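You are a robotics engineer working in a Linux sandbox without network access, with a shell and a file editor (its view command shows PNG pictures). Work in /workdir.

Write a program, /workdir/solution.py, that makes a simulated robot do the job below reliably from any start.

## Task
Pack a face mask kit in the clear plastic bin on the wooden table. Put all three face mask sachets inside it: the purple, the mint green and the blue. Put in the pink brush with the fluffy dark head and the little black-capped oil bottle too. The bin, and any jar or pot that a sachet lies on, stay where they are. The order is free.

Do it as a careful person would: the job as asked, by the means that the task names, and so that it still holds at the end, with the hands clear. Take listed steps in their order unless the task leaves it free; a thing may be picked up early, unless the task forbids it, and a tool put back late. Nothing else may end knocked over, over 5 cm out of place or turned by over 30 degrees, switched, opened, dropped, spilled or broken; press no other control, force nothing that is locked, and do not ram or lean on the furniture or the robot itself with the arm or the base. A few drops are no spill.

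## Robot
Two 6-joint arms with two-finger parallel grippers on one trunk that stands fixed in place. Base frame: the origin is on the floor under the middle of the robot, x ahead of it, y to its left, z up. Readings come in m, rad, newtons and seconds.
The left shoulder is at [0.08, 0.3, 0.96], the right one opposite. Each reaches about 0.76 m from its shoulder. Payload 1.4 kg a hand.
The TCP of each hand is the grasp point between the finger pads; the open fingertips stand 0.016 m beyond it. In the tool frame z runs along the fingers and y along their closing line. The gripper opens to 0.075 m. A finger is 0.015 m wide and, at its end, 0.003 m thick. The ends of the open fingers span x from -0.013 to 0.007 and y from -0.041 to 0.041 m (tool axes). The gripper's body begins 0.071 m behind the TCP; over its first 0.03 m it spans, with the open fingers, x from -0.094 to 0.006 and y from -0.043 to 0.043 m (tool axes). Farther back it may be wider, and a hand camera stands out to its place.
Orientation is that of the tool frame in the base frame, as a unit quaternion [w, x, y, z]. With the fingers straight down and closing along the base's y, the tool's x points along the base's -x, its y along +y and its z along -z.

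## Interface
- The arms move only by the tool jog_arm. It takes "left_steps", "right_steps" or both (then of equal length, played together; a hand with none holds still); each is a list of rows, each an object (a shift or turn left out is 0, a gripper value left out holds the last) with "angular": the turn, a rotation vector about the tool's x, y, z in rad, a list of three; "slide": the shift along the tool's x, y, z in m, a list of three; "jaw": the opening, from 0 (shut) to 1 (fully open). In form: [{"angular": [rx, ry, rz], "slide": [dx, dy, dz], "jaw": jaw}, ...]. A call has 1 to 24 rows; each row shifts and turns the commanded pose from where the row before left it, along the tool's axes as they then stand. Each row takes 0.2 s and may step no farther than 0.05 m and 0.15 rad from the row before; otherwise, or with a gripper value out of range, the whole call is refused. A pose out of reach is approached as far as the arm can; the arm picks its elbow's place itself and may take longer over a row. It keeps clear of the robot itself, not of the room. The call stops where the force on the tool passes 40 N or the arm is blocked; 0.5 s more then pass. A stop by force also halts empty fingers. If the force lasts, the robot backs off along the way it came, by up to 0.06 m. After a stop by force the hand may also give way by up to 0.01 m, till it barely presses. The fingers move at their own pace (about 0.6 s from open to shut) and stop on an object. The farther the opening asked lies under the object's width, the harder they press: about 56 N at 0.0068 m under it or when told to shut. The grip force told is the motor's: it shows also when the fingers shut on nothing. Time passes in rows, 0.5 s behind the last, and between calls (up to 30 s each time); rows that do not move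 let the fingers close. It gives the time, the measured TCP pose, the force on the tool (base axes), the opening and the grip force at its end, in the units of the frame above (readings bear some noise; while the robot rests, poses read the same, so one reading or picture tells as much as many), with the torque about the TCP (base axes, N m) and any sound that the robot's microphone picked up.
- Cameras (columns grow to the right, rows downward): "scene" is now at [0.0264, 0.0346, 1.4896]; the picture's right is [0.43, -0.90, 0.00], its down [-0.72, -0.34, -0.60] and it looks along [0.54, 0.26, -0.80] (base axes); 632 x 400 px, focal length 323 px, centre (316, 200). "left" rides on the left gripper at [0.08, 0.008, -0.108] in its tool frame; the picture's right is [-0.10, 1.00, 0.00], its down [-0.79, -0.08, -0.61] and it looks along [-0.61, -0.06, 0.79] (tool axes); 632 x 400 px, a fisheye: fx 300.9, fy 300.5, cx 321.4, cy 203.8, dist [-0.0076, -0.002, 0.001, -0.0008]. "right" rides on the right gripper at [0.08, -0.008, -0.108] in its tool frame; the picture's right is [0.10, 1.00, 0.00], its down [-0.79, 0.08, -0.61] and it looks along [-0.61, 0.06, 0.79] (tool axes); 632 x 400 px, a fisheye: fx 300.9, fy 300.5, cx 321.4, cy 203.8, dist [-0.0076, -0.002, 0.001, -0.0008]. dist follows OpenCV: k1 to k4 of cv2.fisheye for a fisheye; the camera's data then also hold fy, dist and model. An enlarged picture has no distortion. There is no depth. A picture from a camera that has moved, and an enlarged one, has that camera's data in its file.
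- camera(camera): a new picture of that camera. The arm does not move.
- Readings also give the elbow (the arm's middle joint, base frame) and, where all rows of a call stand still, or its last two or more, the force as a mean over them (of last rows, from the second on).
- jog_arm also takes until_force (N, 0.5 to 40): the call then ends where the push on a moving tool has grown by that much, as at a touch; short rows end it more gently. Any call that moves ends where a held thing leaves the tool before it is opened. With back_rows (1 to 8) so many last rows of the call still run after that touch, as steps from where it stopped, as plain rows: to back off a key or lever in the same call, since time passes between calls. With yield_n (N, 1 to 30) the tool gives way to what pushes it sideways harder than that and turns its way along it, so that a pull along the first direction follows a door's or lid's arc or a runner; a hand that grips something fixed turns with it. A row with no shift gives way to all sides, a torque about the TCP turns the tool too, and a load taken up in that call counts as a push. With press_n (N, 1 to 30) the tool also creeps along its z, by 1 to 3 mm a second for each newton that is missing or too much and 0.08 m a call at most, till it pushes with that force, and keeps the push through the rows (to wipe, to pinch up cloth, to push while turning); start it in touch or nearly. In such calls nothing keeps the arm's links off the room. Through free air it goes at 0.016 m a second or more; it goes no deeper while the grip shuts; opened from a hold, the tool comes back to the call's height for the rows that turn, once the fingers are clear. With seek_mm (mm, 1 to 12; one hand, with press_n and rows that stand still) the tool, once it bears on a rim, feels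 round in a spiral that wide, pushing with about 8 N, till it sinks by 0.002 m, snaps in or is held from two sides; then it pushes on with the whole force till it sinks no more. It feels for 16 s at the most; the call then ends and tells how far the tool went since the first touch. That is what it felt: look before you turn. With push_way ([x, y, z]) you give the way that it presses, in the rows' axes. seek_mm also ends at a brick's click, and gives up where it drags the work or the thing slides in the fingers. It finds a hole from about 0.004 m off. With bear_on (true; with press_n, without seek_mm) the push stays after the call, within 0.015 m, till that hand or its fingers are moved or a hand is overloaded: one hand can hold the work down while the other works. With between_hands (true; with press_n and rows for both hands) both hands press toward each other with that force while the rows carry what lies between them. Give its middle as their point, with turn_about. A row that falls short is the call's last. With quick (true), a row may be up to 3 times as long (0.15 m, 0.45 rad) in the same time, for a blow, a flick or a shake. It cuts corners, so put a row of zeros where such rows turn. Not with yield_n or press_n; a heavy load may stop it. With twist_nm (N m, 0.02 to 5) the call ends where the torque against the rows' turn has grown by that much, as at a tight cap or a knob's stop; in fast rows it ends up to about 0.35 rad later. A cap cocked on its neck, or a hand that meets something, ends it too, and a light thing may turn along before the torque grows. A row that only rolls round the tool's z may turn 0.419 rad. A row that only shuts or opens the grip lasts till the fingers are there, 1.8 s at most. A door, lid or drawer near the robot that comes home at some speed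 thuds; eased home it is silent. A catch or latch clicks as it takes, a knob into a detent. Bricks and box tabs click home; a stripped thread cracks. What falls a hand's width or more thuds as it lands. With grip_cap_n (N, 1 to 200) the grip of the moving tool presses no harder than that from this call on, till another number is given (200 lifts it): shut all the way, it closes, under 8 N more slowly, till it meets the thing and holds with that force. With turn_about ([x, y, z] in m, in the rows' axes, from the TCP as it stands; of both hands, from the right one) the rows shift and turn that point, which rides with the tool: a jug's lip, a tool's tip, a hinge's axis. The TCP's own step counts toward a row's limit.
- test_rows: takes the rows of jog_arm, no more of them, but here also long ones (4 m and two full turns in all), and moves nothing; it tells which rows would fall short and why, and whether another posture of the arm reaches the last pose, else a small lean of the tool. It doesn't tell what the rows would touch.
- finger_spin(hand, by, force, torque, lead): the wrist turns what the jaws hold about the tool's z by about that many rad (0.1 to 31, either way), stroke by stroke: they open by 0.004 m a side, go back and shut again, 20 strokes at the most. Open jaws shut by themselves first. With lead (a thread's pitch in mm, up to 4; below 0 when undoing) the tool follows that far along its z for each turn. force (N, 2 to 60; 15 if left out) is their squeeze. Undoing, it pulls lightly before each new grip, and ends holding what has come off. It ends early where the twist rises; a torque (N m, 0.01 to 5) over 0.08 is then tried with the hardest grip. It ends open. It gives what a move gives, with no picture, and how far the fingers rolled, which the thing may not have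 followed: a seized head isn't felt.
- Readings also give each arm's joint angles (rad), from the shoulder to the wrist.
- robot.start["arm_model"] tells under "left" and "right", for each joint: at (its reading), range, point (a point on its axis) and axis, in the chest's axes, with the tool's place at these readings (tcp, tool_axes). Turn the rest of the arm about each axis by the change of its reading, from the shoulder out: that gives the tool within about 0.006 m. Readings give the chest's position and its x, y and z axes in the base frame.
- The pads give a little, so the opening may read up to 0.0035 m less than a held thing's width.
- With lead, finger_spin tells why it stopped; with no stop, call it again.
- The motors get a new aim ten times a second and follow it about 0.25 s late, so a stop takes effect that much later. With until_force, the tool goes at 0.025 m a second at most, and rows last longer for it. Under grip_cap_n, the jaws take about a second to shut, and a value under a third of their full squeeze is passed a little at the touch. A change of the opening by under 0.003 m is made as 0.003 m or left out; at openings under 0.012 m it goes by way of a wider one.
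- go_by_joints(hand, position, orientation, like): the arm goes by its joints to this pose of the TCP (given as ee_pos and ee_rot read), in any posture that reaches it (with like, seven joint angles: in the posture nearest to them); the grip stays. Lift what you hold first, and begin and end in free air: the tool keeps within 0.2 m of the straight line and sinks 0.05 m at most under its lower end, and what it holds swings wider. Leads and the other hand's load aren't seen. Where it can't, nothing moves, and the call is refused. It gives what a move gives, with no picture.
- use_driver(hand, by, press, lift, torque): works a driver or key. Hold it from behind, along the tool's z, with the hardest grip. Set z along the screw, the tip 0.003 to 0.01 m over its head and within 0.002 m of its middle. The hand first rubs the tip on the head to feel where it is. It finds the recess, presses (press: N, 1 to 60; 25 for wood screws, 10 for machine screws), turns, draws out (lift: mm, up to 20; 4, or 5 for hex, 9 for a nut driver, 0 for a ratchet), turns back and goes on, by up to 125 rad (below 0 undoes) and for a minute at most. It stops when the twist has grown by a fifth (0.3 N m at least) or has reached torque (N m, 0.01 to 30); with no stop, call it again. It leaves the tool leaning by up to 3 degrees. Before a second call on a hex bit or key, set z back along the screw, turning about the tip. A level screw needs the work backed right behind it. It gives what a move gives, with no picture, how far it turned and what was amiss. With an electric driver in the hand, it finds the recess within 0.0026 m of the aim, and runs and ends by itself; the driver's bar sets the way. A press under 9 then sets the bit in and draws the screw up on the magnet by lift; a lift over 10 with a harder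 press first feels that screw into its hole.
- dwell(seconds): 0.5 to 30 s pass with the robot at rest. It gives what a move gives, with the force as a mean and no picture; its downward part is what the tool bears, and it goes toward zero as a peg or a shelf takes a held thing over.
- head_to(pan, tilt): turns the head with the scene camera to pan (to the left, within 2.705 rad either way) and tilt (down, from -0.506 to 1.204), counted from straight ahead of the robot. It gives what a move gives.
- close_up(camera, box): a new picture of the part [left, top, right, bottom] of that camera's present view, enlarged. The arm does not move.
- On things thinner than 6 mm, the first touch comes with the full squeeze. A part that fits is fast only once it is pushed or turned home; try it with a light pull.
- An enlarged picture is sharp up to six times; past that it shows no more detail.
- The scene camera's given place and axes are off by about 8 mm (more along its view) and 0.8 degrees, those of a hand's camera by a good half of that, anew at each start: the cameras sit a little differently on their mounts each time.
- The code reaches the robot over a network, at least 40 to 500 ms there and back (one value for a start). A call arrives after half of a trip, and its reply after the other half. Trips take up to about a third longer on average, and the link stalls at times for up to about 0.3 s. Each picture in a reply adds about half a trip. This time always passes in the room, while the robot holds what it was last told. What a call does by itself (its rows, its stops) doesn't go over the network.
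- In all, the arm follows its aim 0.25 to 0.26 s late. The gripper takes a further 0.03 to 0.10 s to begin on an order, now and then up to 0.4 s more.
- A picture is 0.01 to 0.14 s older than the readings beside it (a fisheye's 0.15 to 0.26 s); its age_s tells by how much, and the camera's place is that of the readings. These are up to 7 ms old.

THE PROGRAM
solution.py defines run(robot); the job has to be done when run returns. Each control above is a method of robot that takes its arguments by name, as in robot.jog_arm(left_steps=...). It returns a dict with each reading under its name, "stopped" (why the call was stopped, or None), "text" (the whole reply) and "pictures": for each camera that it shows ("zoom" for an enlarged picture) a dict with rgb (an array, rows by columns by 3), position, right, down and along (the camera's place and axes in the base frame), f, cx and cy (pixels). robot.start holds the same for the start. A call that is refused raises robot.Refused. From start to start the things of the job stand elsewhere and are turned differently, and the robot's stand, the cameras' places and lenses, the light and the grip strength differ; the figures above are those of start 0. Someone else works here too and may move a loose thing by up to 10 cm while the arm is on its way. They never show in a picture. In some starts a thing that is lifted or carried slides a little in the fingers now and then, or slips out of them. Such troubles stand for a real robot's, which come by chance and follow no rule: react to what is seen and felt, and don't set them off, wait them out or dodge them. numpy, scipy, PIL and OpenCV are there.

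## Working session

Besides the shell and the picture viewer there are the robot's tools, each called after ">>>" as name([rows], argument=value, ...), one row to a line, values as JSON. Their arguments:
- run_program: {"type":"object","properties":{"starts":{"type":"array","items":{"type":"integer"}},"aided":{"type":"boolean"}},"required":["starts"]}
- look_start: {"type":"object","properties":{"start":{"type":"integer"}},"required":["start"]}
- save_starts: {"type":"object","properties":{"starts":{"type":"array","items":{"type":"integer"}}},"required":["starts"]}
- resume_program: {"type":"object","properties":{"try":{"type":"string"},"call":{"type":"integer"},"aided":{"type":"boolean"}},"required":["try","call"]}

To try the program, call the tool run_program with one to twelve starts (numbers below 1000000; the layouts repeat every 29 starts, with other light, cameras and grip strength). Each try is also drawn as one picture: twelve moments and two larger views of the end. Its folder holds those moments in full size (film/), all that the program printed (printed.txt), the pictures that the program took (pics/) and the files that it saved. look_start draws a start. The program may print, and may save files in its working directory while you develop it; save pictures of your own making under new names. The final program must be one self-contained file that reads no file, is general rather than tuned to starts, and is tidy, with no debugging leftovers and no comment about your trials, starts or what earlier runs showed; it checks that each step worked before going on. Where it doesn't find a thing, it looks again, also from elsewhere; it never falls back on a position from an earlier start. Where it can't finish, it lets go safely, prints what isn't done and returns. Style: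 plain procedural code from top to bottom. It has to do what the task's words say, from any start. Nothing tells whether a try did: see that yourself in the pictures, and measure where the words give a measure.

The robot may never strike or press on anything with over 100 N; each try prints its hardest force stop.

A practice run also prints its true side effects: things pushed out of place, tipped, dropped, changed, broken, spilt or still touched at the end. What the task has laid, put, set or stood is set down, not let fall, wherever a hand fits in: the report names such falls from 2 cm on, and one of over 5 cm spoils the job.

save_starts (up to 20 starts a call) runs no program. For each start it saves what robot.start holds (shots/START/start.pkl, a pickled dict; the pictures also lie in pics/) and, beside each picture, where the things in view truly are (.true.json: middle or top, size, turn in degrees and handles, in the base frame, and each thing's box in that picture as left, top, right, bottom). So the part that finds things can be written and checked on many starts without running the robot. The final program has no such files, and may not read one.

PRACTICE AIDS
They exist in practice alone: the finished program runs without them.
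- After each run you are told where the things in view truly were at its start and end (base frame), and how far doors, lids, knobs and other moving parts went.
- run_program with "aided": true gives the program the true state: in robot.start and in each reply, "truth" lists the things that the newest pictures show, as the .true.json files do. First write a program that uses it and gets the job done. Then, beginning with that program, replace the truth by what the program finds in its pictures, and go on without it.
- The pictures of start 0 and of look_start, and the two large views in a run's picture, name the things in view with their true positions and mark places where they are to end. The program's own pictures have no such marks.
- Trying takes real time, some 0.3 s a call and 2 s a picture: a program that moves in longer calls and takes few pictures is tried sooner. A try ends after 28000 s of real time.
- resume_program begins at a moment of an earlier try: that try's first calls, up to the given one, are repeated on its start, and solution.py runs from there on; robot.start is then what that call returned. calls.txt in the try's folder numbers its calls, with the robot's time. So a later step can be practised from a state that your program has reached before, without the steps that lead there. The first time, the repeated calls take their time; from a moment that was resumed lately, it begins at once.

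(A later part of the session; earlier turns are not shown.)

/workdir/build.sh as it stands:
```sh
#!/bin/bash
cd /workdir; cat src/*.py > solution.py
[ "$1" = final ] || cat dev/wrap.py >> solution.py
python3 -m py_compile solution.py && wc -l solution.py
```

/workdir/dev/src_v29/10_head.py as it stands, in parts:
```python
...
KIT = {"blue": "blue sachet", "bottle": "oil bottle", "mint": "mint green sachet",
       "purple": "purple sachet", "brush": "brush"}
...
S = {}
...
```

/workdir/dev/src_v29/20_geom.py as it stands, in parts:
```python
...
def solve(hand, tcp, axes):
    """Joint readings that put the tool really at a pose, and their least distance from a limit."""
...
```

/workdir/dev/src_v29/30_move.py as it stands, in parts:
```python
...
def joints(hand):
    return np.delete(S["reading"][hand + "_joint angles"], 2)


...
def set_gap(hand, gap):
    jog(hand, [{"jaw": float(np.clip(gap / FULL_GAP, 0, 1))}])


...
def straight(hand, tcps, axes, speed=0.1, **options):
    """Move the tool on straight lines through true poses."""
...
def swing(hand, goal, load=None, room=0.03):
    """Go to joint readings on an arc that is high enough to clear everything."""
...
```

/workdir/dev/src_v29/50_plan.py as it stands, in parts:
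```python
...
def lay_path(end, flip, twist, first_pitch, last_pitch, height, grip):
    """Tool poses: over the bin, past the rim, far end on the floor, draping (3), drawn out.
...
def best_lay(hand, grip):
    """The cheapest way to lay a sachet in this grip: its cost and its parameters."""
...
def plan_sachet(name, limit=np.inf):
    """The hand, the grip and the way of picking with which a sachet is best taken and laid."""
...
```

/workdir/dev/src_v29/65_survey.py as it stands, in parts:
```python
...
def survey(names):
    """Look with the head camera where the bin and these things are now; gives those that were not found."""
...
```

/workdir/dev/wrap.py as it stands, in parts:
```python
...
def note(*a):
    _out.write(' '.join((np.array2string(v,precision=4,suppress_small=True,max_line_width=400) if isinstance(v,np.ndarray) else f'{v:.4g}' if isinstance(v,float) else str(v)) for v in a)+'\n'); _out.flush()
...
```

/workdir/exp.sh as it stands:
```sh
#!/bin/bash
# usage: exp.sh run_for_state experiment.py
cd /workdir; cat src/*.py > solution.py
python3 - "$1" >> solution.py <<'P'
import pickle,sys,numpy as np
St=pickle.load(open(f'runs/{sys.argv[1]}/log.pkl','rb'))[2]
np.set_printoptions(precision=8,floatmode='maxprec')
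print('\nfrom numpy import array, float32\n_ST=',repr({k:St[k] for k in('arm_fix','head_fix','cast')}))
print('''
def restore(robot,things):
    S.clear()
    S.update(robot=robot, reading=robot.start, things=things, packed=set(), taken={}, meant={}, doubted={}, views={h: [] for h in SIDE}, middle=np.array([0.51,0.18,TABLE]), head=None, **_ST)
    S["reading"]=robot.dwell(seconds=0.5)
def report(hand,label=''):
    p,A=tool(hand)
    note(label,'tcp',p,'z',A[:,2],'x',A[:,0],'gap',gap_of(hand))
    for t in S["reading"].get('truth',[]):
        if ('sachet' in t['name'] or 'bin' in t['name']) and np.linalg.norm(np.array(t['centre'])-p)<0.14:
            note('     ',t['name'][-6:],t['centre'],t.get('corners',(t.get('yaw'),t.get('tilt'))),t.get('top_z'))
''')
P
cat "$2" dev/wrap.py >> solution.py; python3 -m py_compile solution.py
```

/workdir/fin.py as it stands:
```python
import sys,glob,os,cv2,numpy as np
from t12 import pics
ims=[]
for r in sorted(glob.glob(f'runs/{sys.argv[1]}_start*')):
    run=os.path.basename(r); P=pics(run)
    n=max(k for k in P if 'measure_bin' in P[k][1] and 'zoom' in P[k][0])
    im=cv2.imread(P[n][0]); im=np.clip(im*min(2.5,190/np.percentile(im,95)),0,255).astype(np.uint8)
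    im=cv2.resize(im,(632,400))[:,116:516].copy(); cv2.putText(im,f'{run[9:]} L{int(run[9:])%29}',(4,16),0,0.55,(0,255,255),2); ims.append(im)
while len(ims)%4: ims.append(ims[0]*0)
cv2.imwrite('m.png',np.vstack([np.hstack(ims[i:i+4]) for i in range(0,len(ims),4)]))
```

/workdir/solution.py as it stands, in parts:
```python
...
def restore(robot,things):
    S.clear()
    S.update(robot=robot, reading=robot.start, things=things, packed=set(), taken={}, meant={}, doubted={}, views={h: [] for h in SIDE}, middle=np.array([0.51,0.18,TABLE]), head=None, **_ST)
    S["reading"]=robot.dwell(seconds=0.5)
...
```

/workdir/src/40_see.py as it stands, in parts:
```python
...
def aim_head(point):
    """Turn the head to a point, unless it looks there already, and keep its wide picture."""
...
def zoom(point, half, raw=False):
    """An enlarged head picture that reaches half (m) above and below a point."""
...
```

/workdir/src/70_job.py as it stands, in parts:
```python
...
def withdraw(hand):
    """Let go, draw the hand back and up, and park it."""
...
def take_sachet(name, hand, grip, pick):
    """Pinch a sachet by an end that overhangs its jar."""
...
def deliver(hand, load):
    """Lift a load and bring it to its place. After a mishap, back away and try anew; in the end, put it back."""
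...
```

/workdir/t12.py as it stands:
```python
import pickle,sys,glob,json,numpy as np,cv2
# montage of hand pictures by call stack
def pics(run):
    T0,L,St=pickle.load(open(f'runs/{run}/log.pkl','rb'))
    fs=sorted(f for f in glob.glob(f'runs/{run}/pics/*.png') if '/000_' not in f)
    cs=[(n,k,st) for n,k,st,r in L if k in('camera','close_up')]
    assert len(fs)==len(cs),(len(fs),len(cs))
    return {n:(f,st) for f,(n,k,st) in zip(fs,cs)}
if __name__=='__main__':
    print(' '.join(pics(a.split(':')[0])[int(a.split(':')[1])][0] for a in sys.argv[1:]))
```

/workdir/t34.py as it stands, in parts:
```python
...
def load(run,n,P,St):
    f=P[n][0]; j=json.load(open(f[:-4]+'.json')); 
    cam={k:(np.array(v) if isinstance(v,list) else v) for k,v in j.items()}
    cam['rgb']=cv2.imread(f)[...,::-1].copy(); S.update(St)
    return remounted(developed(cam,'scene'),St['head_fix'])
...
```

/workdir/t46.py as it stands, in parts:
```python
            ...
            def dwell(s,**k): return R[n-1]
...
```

```bash
cd /workdir && grep -v "fit_sachet\|search_bin" runs/030_start9314/log.txt | cut -c1-200 | grep -v "see_on_table \['brush\|survey\|see_in_bin" | tail -32; python3 fin.py 030; python3 - <<'P'
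import sys; sys.path.insert(0,'.')
import pickle,glob,cv2,numpy as np
T0,L,St=pickle.load(open('runs/030_start9314/log.pkl','rb'))
fs=sorted(glob.glob('runs/030_start9314/pics/*.png')); cs=[(n,st) for n,k,st,r in L if k in('camera','close_up')]
fs=fs[-len(cs):]
ims=[cv2.imread(f) for f,(n,st) in zip(fs,cs) if 'take_solid' in st][:2]+[cv2.imread(f) for f,(n,st) in zip(fs,cs) if 'measure_bin' in st][-2:]
ims=[np.clip(cv2.resize(i,(632,400))*1.4,0,255).astype(np.uint8) for i in ims]
cv2.imwrite('m.png',np.vstack([np.hstack(ims[:2]),np.hstack(ims[2:])]))
P
```

```text
#5 see_on_table ['bottle'] (0.909, ([ 0.4715 -0.0513  0.816 ], [ 0.9963 -0.0857  0.    ]))
#7 plan_sachet ['mint'] (0.6316, left, (0, 1, 0), (3.142, 0.3316))
#11 still_there ['mint'] True
#16 take_sachet ['mint', 'left'] {name:mint, grip:(0.003396, 1, 0.0002784), lift:([0.6442 0.3681 0.8993 0.6502 0.3681 0.9493 0.6622 0.3681 1.0433], [..])}
#21 still_there ['bin'] True
#31 see_on_table ['bottle'] (0.9059, ([ 0.4717 -0.0514  0.816 ], [ 0.9962 -0.0874  0.    ]))
#31 floor_change [] 1.
#31 plan_sachet ['purple'] (1.379, left, (0, 1, 0.015), (3.142, 0.4363))
#36 still_there ['purple'] True
#41 take_sachet ['purple', 'left'] {name:purple, grip:(3.073e-05, 1, 0.01398), lift:([ 0.5419 -0.0291  0.858   0.5479 -0.0291  0.908   0.5599 -0.0291  1.0072], [..])}
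#46 still_there ['bin'] True
#56 see_on_table ['bottle'] (0.8854, ([ 0.4712 -0.0511  0.816 ], [ 0.9955 -0.0947  0.    ]))
#56 floor_change [] 1.
#56 plan_solid ['bottle'] (1.247, left, (0.6981, 1, 0))
#60 FAILED the oil bottle is not seen where it was in g>take_solid>g>still_there
#65 see_on_table ['bottle'] (0.8873, ([ 0.4715 -0.0514  0.816 ], [ 0.9959 -0.0908  0.    ]))
#65 plan_solid ['bottle'] (1.247, left, (0.6981, 1, 0))
#69 still_there ['bottle'] False
#73 take_solid ['bottle', 'left'] {name:bottle, grip:(0.6981, 1, 0), standing:False, offset:[0.0018 0.     0.0022], gap:0.045, lift:([ 0.4693 -0.0511  0.8183  0.4693 -0.0511  0.9433], [-0.7629  0.0908
#77 still_there ['bin'] True
#95 see_on_table ['bottle'] (0.6313, ([0.2907 0.5678 0.816 ], [-0.0314  0.9995  0.    ]))
#96 see_on_table ['bottle'] (0, None)
#96 plan_solid ['brush'] (2.67, left, (-0.4887, -1, 0))
#100 still_there ['brush'] True
#106 take_solid ['brush', 'left'] {name:brush, grip:(-0.4887, -1, 0), standing:False, offset:[0.0043 0.     0.0073], gap:0.025, lift:([0.4329 0.3027 0.8189 0.4329 0.3027 0.9439], [-0.8829  0.0092  0.4
#110 still_there ['bin'] True
#125 see_on_table ['bottle'] (0.6307, ([0.2907 0.5677 0.816 ], [-0.0329  0.9995  0.    ]))
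#126 see_on_table ['bottle'] (0, None)
cpu 16.77 fix {left:[ 0.0067 -0.0012 -0.0045 -0.0302  0.0186 -0.0457 -0.0126 -0.0037 -0.0011  0.      0.0044  0.0051 -0.0063 -0.0004 -0.0005], right:[-0.0051  0.012   0.0101  0.0138 -0.0078 -0.0321  0
```

View /workdir/m.png

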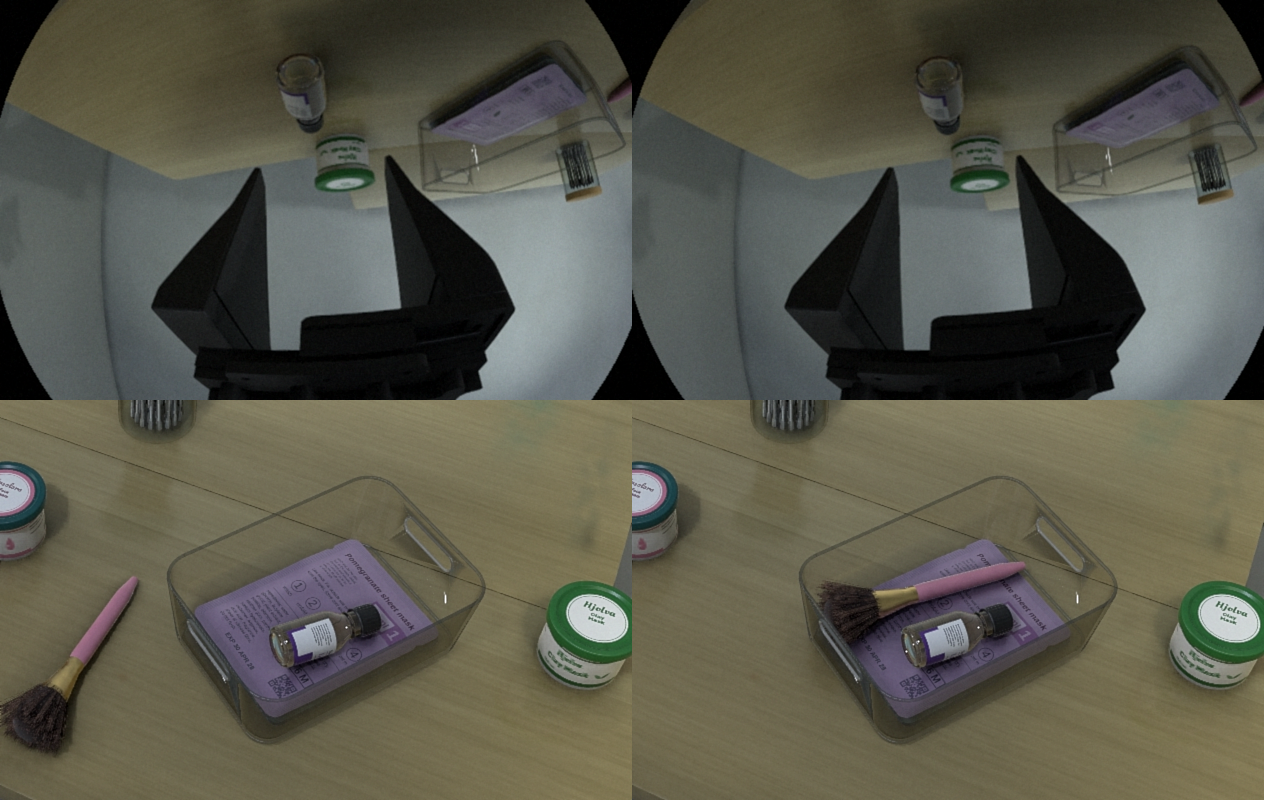

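```bash
cd /workdir && grep -H "left the tool\|fingers are empty" runs/*/printed.txt | cut -c6-130; ls runs | wc -l; python3 - <<'P'
import glob,pickle,numpy as np,re
# sachet slides: gap changes while carrying; moved things
for r in sorted(glob.glob('runs/02[4579]_start*')):
    log=open(r+'/log.txt').read()
    ex=[l[:140] for l in log.split('\n') if 'FAILED' in l]
    if ex: print(r[5:],[re.sub(r' in [gr].*| in deliver.*','',e) for e in ex][:4])
P
```

```text
024_start8701/printed.txt:mint green sachet: stopped in row 12 (left hand): the held thing left the tool; the commanded pose 
029_start9314/printed.txt:oil bottle: stopped in row 8 (left hand): the held thing left the tool; the commanded pose is now t
107
024_start8701 ['#141 FAILED stopped']
024_start8719 ['#96 FAILED the bin is not seen where it was in set_solid_down>check_bin>g>still_there', '#177 FAILED the bin is not seen where it was in lay_sachet>check_bin>g>still_there', '#233 FAILED the brush is not seen where it was']
025_start8997 ['#130 FAILED the bin is not seen where it was in lay_sachet>check_bin>g>still_there', '#187 FAILED the bin is not seen where it was in set_solid_down>check_bin>g>still_there', '#195 FAILED the bin is not seen where it was in set_solid_down>check_bin>g>still_there']
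025_start9002 ['#71 FAILED the blue sachet is not seen where it was']
025_start9009 ['#92 FAILED the bin is not seen where it was in set_solid_down>check_bin>g>still_there', '#214 FAILED the brush is not seen where it was']
027_start9299 ['#190 FAILED the brush is not seen where it was']
027_start9306 ['#104 FAILED the oil bottle is not seen where it was']
029_start9314 ['#111 FAILED stopped', '#205 FAILED no way to take it was found', '#214 FAILED no way to take it was found', '#261 FAILED no way to take it was found']
029_start9315 ['#194 FAILED the bin is not seen where it was in set_solid_down>check_bin>g>still_there']
029_start9318 ['#81 FAILED the blue sachet is not seen where it was', '#141 FAILED the mint green sachet is not seen where it was']
029_start9320 ['#164 FAILED the purple sachet is not seen where it was', '#191 FAILED no way to take it was found']
```

```bash
cd /workdir && cat runs/024_start8701/printed.txt | cut -c1-150; grep -v "search_bin\|see_on_table" runs/024_start8701/log.txt | grep -A12 "#141 jog" | cut -c1-170; python3 - <<'P'
import glob,re,numpy as np
for r in sorted(glob.glob('runs/02[0-9]_start*')):
    try: log=open(r+'/log.txt').read()
    except: continue
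    for name in('brush','bottle'):
        t=re.search(r"#(\d+) take_solid \['%s"%name,log); t=int(t[1]) if t else 1e9
        p=[(int(m[1]),np.array(m[3].split(),float)) for m in re.finditer(r"#(\d+) see_on_table \['%s'\] \(([\d.]+), \(\[([^\]]*)\]"%name,log) if int(m[1])<t and float(m[2])>0.85]
        for (n0,a),(n1,b) in zip(p,p[1:]):
            if np.linalg.norm(a-b)>0.008: print(r,name,n0,n1,a,b)
    p=[(int(m[1]),np.array(m[2].split(),float)) for m in re.finditer(r"#(\d+) search_bin \[\] \(\[([^\]]*)\]",log)]
    if p and np.linalg.norm((p[-1][1]-p[1][1])[:2])>0.008: print(r,'bin',p[1],p[-1])
P
```

```text
mint green sachet: stopped in row 12 (left hand): the held thing left the tool; the commanded pose is now the measured one
The kit is packed.
#141 jog_arm lay_sachet>straight>follow>jog 292.5 stopped in row 12 (left hand): the held thing left the tool; the commanded pose is now the measured one ['stopped in row
#141 FAILED stopped in row 12 (left hand): the held thing left the tool; the commanded pose is now the measured one in lay_sachet>straight>follow>jog
#148 see_in_bin ['bottle'] (0.7833, ([0.5831 0.2311 0.8481], [0. 0. 1.]))
#148 floor_change [] 0.9976
#148 fit_sachet ['purple'] ([ 0.606  -0.0432  3.1426  0.856 ], 1)
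#148 survey [] ()
#148 plan_sachet ['purple'] (4.509, left, (-0.5236, 1, 0.03), (3.142, 0.2269))
#153 fit_sachet ['purple'] ([ 0.6044 -0.0481  3.144   0.856 ], 0.8913)
#153 still_there ['purple'] True
#158 take_sachet ['purple', 'left'] {name:purple, grip:(-0.5278, 1, 0.03048), lift:([[ 0.5403 -0.0182  0.858 ]
 [ 0.5463 -0.0182  0.908 ]
 [ 0.5583 -0.0182  0.9964]], [..])}
#163 still_there ['bin'] True
runs/020_start2975 bin (11, array([0.3475, 0.0795, 0.0785])) (262, array([0.3387, 0.0784, 0.0829]))
runs/023_start6086 bin (11, array([ 0.5511, -0.0073,  1.9677])) (189, array([0.4913, 0.0338, 1.9541]))
runs/024_start8700 bin (11, array([0.47  , 0.1651, 0.3773])) (191, array([0.4533, 0.1479, 0.3604]))
runs/024_start8719 bin (11, array([ 0.5643, -0.0517,  2.8036])) (276, array([ 0.5519, -0.0487,  2.8105]))
runs/025_start8994 bin (11, array([0.5368, 0.0195, 1.3377])) (199, array([0.4851, 0.0512, 1.435 ]))
runs/025_start9013 bin (11, array([0.5711, 0.1549, 1.8853])) (192, array([0.5631, 0.1626, 1.8829]))
```

```bash
cd /workdir && for r in 029_start9311 029_start9312 029_start9313; do grep "survey\|plan_sachet \['blue" runs/$r/log.txt | sed -n 2,3p | cut -c1-100; python3 -c "
import pickle
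St=pickle.load(open('runs/$r/log.pkl','rb'))[2]; print({k:v.round(4).tolist() for k,v in St['things'].items() if k not in('brush','bottle')})"; done
```

```text
#78 survey [] ()
#78 plan_sachet ['blue'] (0.6784, right, (0.2618, -1, 0), (0, 0.2269))
{'blue support': [0.4777, 0.2235, 0.853], 'mint support': [0.6572, 0.1732, 0.895], 'purple support': [0.5566, -0.2356, 0.853], 'bin': [0.3936, -0.0382, -0.0679]}
#77 survey [] ()
#77 plan_sachet ['blue'] (1.031, left, (0.2618, -1, 0), (0, 0.4363))
{'blue support': [0.5797, 0.4072, 0.853], 'mint support': [0.7591, 0.357, 0.895], 'purple support': [0.6592, -0.0519, 0.853], 'bin': [0.54, 0.1611, 1.9319]}
#79 survey [] ()
#79 plan_sachet ['blue'] (1.922, left, (0.5236, -1, -0.015), (0, 0.4363))
{'blue support': [0.4809, 0.2772, 0.853], 'mint support': [0.6604, 0.2272, 0.895], 'purple support': [0.5604, -0.1818, 0.853], 'bin': [0.5351, 0.019, 1.3337]}
```

```bash
cd /workdir && cat > dev/e33.py <<'P'

def run(robot):
    restore(robot, {"bin": np.array([0.54,0.1611,1.9319])})
    S["middle"][1]=0.237
    survey(KIT)
    for name,frac in (("blue",0),("mint",0),("purple",0.3)):
        _, hand, grip, pick = plan_sachet(name)
        load=take_sachet(name,hand,grip,pick); tcp,axes=load["lift"]; del S["things"][name]
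        straight(hand,tcp[1:],axes[1:],0.07)
        if frac:
            t,a=lay_path(*best_lay(hand,load["grip"])[1],load["grip"]); q=joints(hand)
            swing(hand,q+frac*(solve(hand,t[0],a[0])[0]-q),load)
        set_gap(hand,0.02); S["reading"]=robot.dwell(seconds=1.0)
        withdraw(hand)
    aim_head(S["middle"]); zoom(S["middle"],0.28)
    note(survey(KIT), S["things"])
P
./exp.sh 029_start9312 dev/e33.py
```

```text
(no output)
```

>>> resume_program(try="029_start9312", call=77, aided=true)

```text
start 9312: the program crashed; ended at 181 s after 23 calls; force stops 0; side effects: mask blueberry on the floor; cream jar/cap on the floor; picture: runs/031_start9312/film.png
truly, at the start (base frame, m): face mask sachet middle [0.66, -0.049, 0.855], turned -90.0 degrees; clear organiser bin middle [0.541, 0.164, 0.837], turned -160.0 degrees; face mask sachet middle [0.76, 0.361, 0.897], turned -90.0 degrees; face mask sachet middle [0.58, 0.411, 0.855], turned -90.0 degrees; makeup brush middle [0.464, 0.383, 0.816], turned 124.0 degrees; oil dropper bottle middle [0.47, -0.019, 0.84], turned -90.0 degrees; lid middle [0.58, 0.411, 0.848], turned -90.0 degrees; face cream jar middle [0.58, 0.411, 0.825], turned -90.0 degrees; lid middle [0.47, -0.019, 0.874], turned -90.0 degrees; clay mask jar middle [0.66, -0.049, 0.825], turned -90.0 degrees; cotton bud pot middle [0.76, 0.361, 0.847], turned -90.0 degrees
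truly, at the end (base frame, m): face mask sachet middle [0.66, -0.049, 0.855], turned -90.0 degrees; clear organiser bin middle [0.541, 0.164, 0.837], turned -160.0 degrees; face mask sachet middle [0.843, 0.369, 0.859], turned -113.0 degrees; makeup brush middle [0.464, 0.383, 0.816], turned 124.0 degrees; oil dropper bottle middle [0.47, -0.019, 0.84], turned -90.0 degrees; cotton bud pot middle [0.759, 0.361, 0.847], turned -90.0 degrees; face cream jar middle [0.575, 0.401, 0.825], turned -97.0 degrees; lid middle [0.47, -0.019, 0.874], turned -90.0 degrees; clay mask jar middle [0.66, -0.049, 0.825], turned -90.0 degrees
Traceback (most recent call last):
  File "solution.py", line 1624, in run
    try: _run(spy)
         ~~~~^^^^^
  File "solution.py", line 1570, in run
    load=take_sachet(name,hand,grip,pick); tcp,axes=load["lift"]; del S["things"][name]
  File "solution.py", line 1604, in g
    r=f(*a,**k); note(f'#{S["robot"].n}',name,[v for v in a if isinstance(v,str)],np.array2string(np.array(r),precision=4,suppress_small=True) if isinstance(r,(float,np.ndarray)) else _fmt(show(a,r))); return r
  File "solution.py", line 1368, in take_sachet
    if still_there(name, sachet, near and shows_corner(cam, seen, edges)):
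       ~~~~~~~~~~~^^^^^^^^^^^^^^^^^^^^^^^^^^^^^^^^^^^^^^^^^^^^^^^^^^^^^^^
  File "solution.py", line 1604, in g
    r=f(*a,**k); note(f'#{S["robot"].n}',name,[v for v in a if isinstance(v,str)],np.array2string(np.array(r),precision=4,suppress_small=True) if isinstance(r,(float,np.ndarray)) else _fmt(show(a,r))); return r
  File "solution.py", line 1307, in still_there
    raise Failed(f"the {KIT.get(name, name)} is not seen where it was")
<run_path>.Failed: the mint green sachet is not seen where it was
```

View /workdir/runs/031_start9312/film.png

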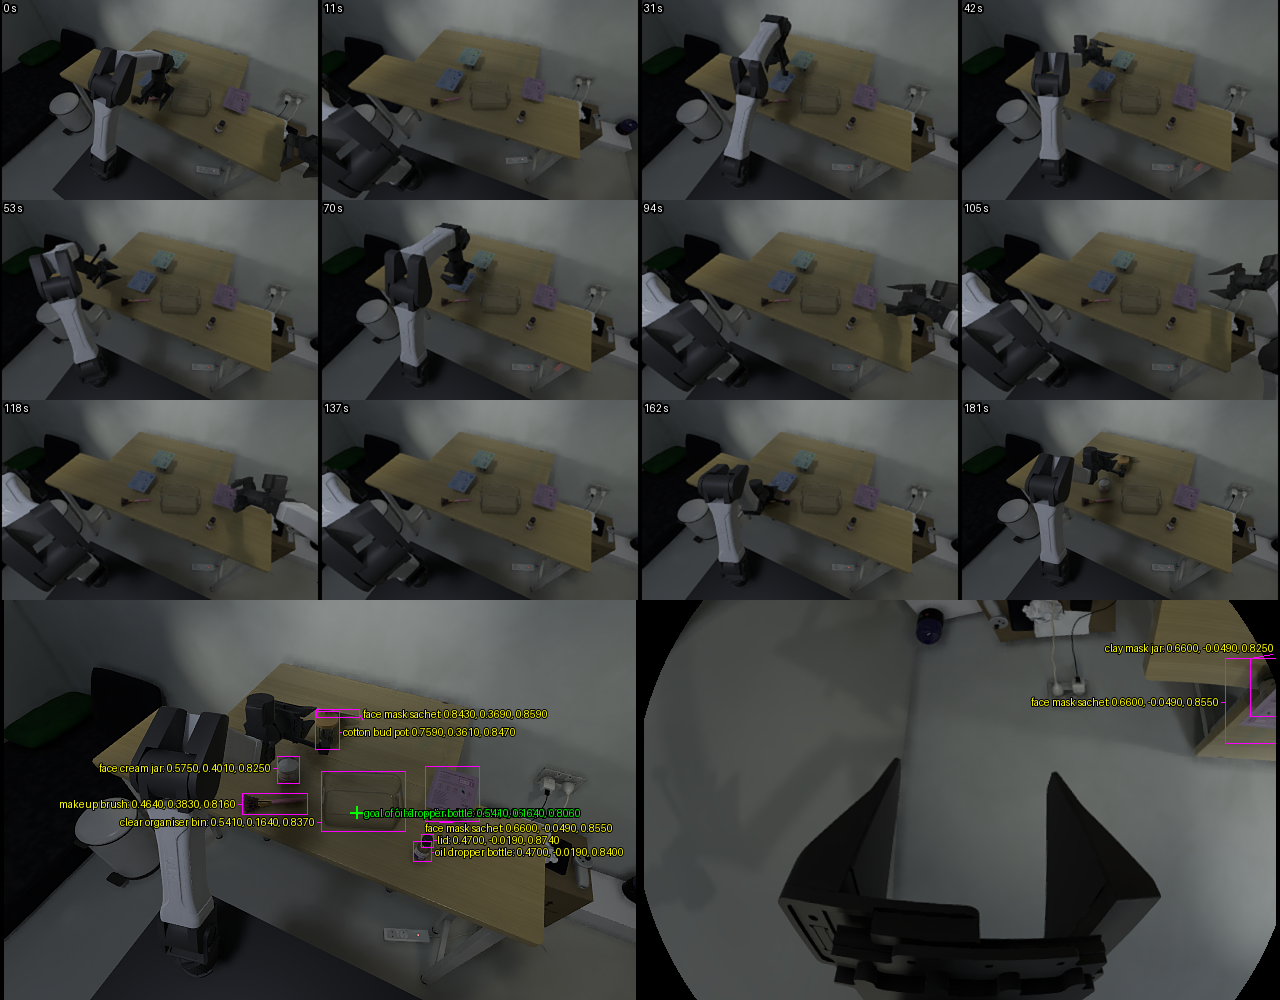

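```bash
cd /workdir && cut -c1-200 runs/031_start9312/log.txt | head -30; tail -25 runs/031_start9312/calls.txt | tr '\n' ';'
```

```text
#5 search_bin [] ([0.5411 0.1607 1.9229], [0.9924 0.99   0.9661 0.9953 0.8343 0.9669 0.9849 0.9962 0.668  0.888  0.903  0.9722])
#6 fit_sachet ['blue'] ([0.5798 0.4072 3.141  0.856 ], 0.9783)
#6 fit_sachet ['blue'] ([0.5798 0.4072 3.141  0.856 ], 0.9783)
#6 see_on_table ['bottle'] (0.9934, ([ 0.4684 -0.0213  0.8415], [0. 0. 1.]))
#7 fit_sachet ['mint'] ([0.7597 0.3573 3.1414 0.8977], 0.9674)
#7 fit_sachet ['mint'] ([0.7593 0.3571 3.1414 0.898 ], 0.9674)
#8 fit_sachet ['purple'] ([ 0.6592 -0.0518  3.1423  0.8562], 0.9783)
#8 fit_sachet ['purple'] ([ 0.6594 -0.0519  3.1423  0.856 ], 0.9783)
#8 see_on_table ['brush'] (0.9959, ([0.4635 0.3821 0.81  ], [-0.5588  0.8293  0.065 ]))
#8 survey [] ()
#8 plan_sachet ['blue'] (1.03, left, (0.2618, -1, 0), (3.142, 0.4363))
#12 fit_sachet ['blue'] ([0.5819 0.407  3.1354 0.8526], 0.7065)
#12 still_there ['blue'] True
#15 take_sachet ['blue', 'left'] {name:blue, grip:(0.2605, -1, 1.014e-05), lift:([0.5179 0.4074 0.8546 0.5239 0.4073 0.9046 0.5359 0.4073 1.0038], [..])}
#17 jog_arm run>set_gap>jog 166.9 None ['heard: pop']
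#19 jog_arm park>swing>follow>jog 172 None ['heard: thud']
#19 plan_sachet ['mint'] (0.6635, left, (0, -1, -0.015), (3.142, 0.2269))
#23 fit_sachet ['mint'] ([0.7593 0.3571 3.1414 0.898 ], 0)
#23 FAILED the mint green sachet is not seen where it was in g>take_sachet>g>still_there
Traceback (most recent call last):
  File "solution.py", line 1624, in run
    try: _run(spy)
         ~~~~^^^^^
  File "solution.py", line 1570, in run
    load=take_sachet(name,hand,grip,pick); tcp,axes=load["lift"]; del S["things"][name]
  File "solution.py", line 1604, in g
    r=f(*a,**k); note(f'#{S["robot"].n}',name,[v for v in a if isinstance(v,str)],np.array2string(np.array(r),precision=4,suppress_small=True) if isinstance(r,(float,np.ndarray)) else _fmt(show(a,r)))
  File "solution.py", line 1368, in take_sachet
    if still_there(name, sachet, near and shows_corner(cam, seen, edges)):
       ~~~~~~~~~~~^^^^^^^^^^^^^^^^^^^^^^^^^^^^^^^^^^^^^^^^^^^^^^^^^^^^^^^
76 138.8 s close_up;77 139.1 s close_up;78 140.4 s dwell;79 141.7 s head_to;80 141.9 s camera;81 142.2 s close_up;82 142.6 s close_up;83 143.6 s close_up;84 144.3 s close_up;85 145.0 s close_up;86 149.3 s jog_arm;87 152.7 s jog_arm;88 153.9 s dwell;89 154.1 s camera;90 156.6 s jog_arm;91 159.0 s jog_arm;92 162.3 s jog_arm;93 165.7 s jog_arm;94 166.9 s jog_arm;95 168.6 s dwell;96 172.0 s jog_arm;97 174.7 s jog_arm;98 178.9 s jog_arm;99 180.1 s dwell;100 180.3 s camera;
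```

```bash
cd /workdir && sed -i 's/(("blue",0),("mint",0),("purple",0.3))/(("purple",0.3),("mint",0),("blue",0.35))/' dev/e33.py && ./exp.sh 029_start9312 dev/e33.py
```

```text
(no output)
```

>>> resume_program(try="029_start9312", call=77, aided=true)

```text
start 9312: the program ran to its end; ended at 260 s after 73 calls; force stops 0; side effects: mask pomegranate was dropped, not set down; mask cucumber was dropped, not set down; mask blueberry was dropped, not set down; face mask sachet was let fall 10 cm into its place; face mask sachet was let fall 14 cm into its place; face mask sachet was let fall 11 cm into its place; picture: runs/032_start9312/film.png
truly, at the start (base frame, m): face mask sachet middle [0.66, -0.049, 0.855], turned -90.0 degrees; clear organiser bin middle [0.541, 0.164, 0.837], turned -160.0 degrees; face mask sachet middle [0.76, 0.361, 0.897], turned -90.0 degrees; face mask sachet middle [0.58, 0.411, 0.855], turned -90.0 degrees; makeup brush middle [0.464, 0.383, 0.816], turned 124.0 degrees; oil dropper bottle middle [0.47, -0.019, 0.84], turned -90.0 degrees; lid middle [0.58, 0.411, 0.848], turned -90.0 degrees; face cream jar middle [0.58, 0.411, 0.825], turned -90.0 degrees; lid middle [0.47, -0.019, 0.874], turned -90.0 degrees; clay mask jar middle [0.66, -0.049, 0.825], turned -90.0 degrees; cotton bud pot middle [0.76, 0.361, 0.847], turned -90.0 degrees
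truly, at the end (base frame, m): face mask sachet middle [0.637, 0.03, 0.824]; clear organiser bin middle [0.541, 0.164, 0.837], turned -160.0 degrees; face mask sachet middle [0.88, 0.375, 0.803]; face mask sachet middle [0.557, 0.31, 0.85]; makeup brush middle [0.462, 0.385, 0.816], turned 124.0 degrees; oil dropper bottle middle [0.47, -0.019, 0.84], turned -90.0 degrees
```

```bash
cd /workdir && grep -v "see_on_table" runs/032_start9312/log.txt | cut -c1-160 | sed -n '9,60p' | grep -v "search_bin\|take_sachet\|still_there"; python3 - <<'P'
import pickle,glob,cv2,numpy as np
T0,L,St=pickle.load(open('runs/032_start9312/log.pkl','rb'))
fs=sorted(glob.glob('runs/032_start9312/pics/*.png')); cs=[(n,st) for n,k,st,r in L if k in('camera','close_up')]
fs=fs[-len(cs):]
f=[f for f,(n,st) in zip(fs,cs) if st=='run>zoom' or st=='zoom'][-1]
cv2.imwrite('m.png',np.clip(cv2.resize(cv2.imread(f),None,fx=2,fy=2)*1.3,0,255))
P
```

```text
#8 plan_sachet ['purple'] (2.933, left, (0, 1, 0), (3.142, 0.3316))
#13 fit_sachet ['purple'] ([ 0.659  -0.0538  3.1365  0.856 ], 0.6957)
#22 plan_sachet ['mint'] (0.7566, left, (0, -1, -0.015), (3.142, 0.3316))
#26 fit_sachet ['mint'] ([0.762  0.3554 3.1332 0.895 ], 0.7826)
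#35 plan_sachet ['blue'] (1.03, left, (0.2618, -1, 0), (3.142, 0.4363))
#39 fit_sachet ['blue'] ([0.582  0.4069 3.1346 0.8529], 0.7717)
#52 fit_sachet ['blue'] ([0.519  0.2677 0.7799 0.9183], 0.06522)
#53 fit_sachet ['mint'] ([0.8812 0.3721 3.0914 0.8017], 0.7065)
#53 fit_sachet ['mint'] ([0.8802 0.3717 3.091  0.8025], 0.7065)
#54 fit_sachet ['purple'] ([0.6459 0.0261 0.2253 0.8135], 0.5543)
#58 fit_sachet ['blue'] ([0.5235 0.2709 0.5544 0.9158], 0.07609)
#59 fit_sachet ['purple'] ([0.6645 0.0286 0.2305 0.7915], 0.413)
#63 fit_sachet ['blue'] ([0.5327 0.2895 0.4933 0.8922], 0.07609)
#67 fit_sachet ['blue'] ([0.5478 0.2959 0.5009 0.8681], 0.05435)
#68 fit_sachet ['purple'] ([0.6436 0.0266 0.225  0.8187], 0.5217)
#72 fit_sachet ['blue'] ([0.5024 0.2671 0.4816 0.9277], 0.07609)
#73 fit_sachet ['purple'] ([0.648  0.0256 0.2246 0.8059], 0.5217)
#73 survey [] (blue, purple)
['blue', 'purple'] {'bin': array([0.54085616, 0.16131379, 1.93050999]), 'blue support': array([0.57981022, 0.40722722, 0.85299898]), 'bottle': (array([ 0.468566
cpu 17.23 fix {left:[ 0.0068  0.0022 -0.0031  0.041   0.026   0.0001  0.0096 -0.0052 -0.0003 -0.008  -0.0034 -0.0002 -0.0011  0.0012  0.0013], right:[-0.0141  0[ WARN:0@0.143] global loadsave.cpp:1063 imwrite_ Unsupported depth image for selected encoder is fallbacked to CV_8U.
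```

View /workdir/m.png

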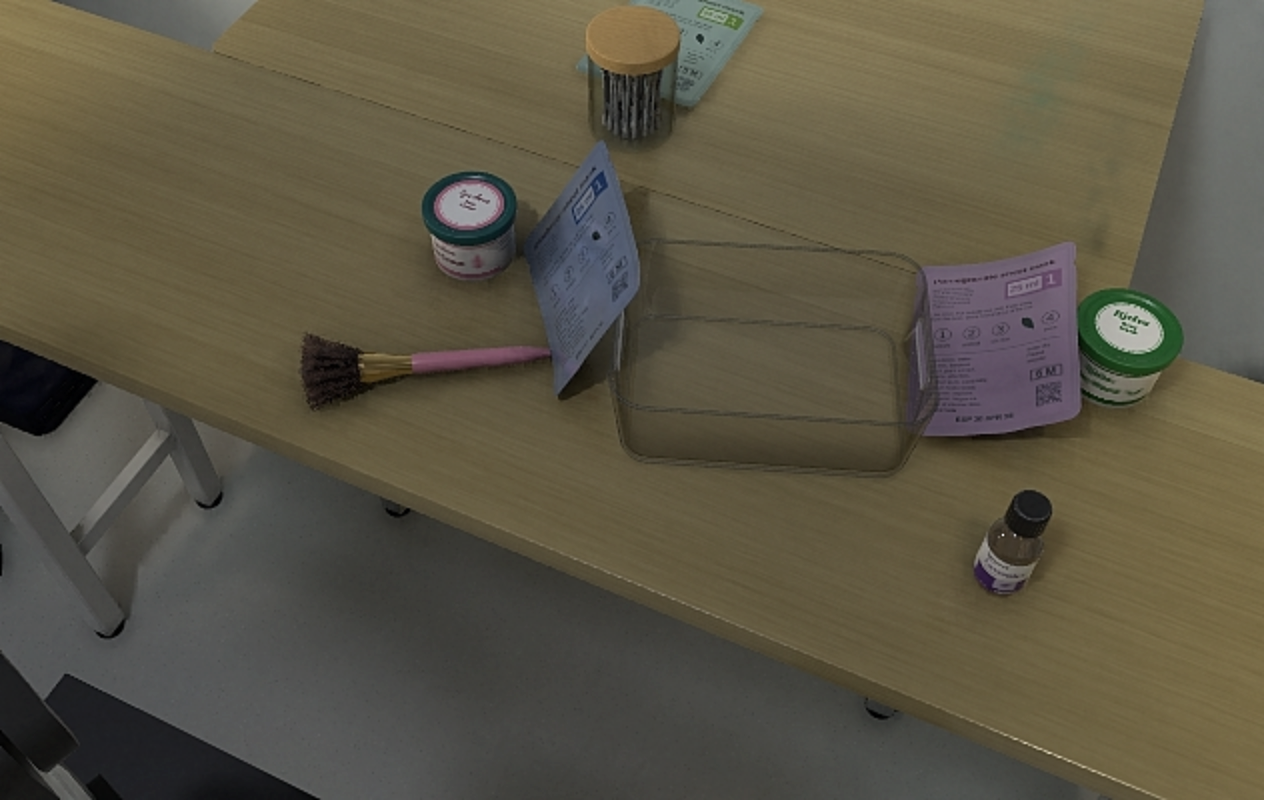

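```bash
cd /workdir && ./build.sh && cp -r src dev/src_v33 && awk 'length>120{print FILENAME": "FNR}' src/*.py; python3 -m pyflakes solution.py 2>/dev/null | head
```

```text
1592 solution.py
src/45_solids_see.py: 27
src/65_survey.py: 117
```

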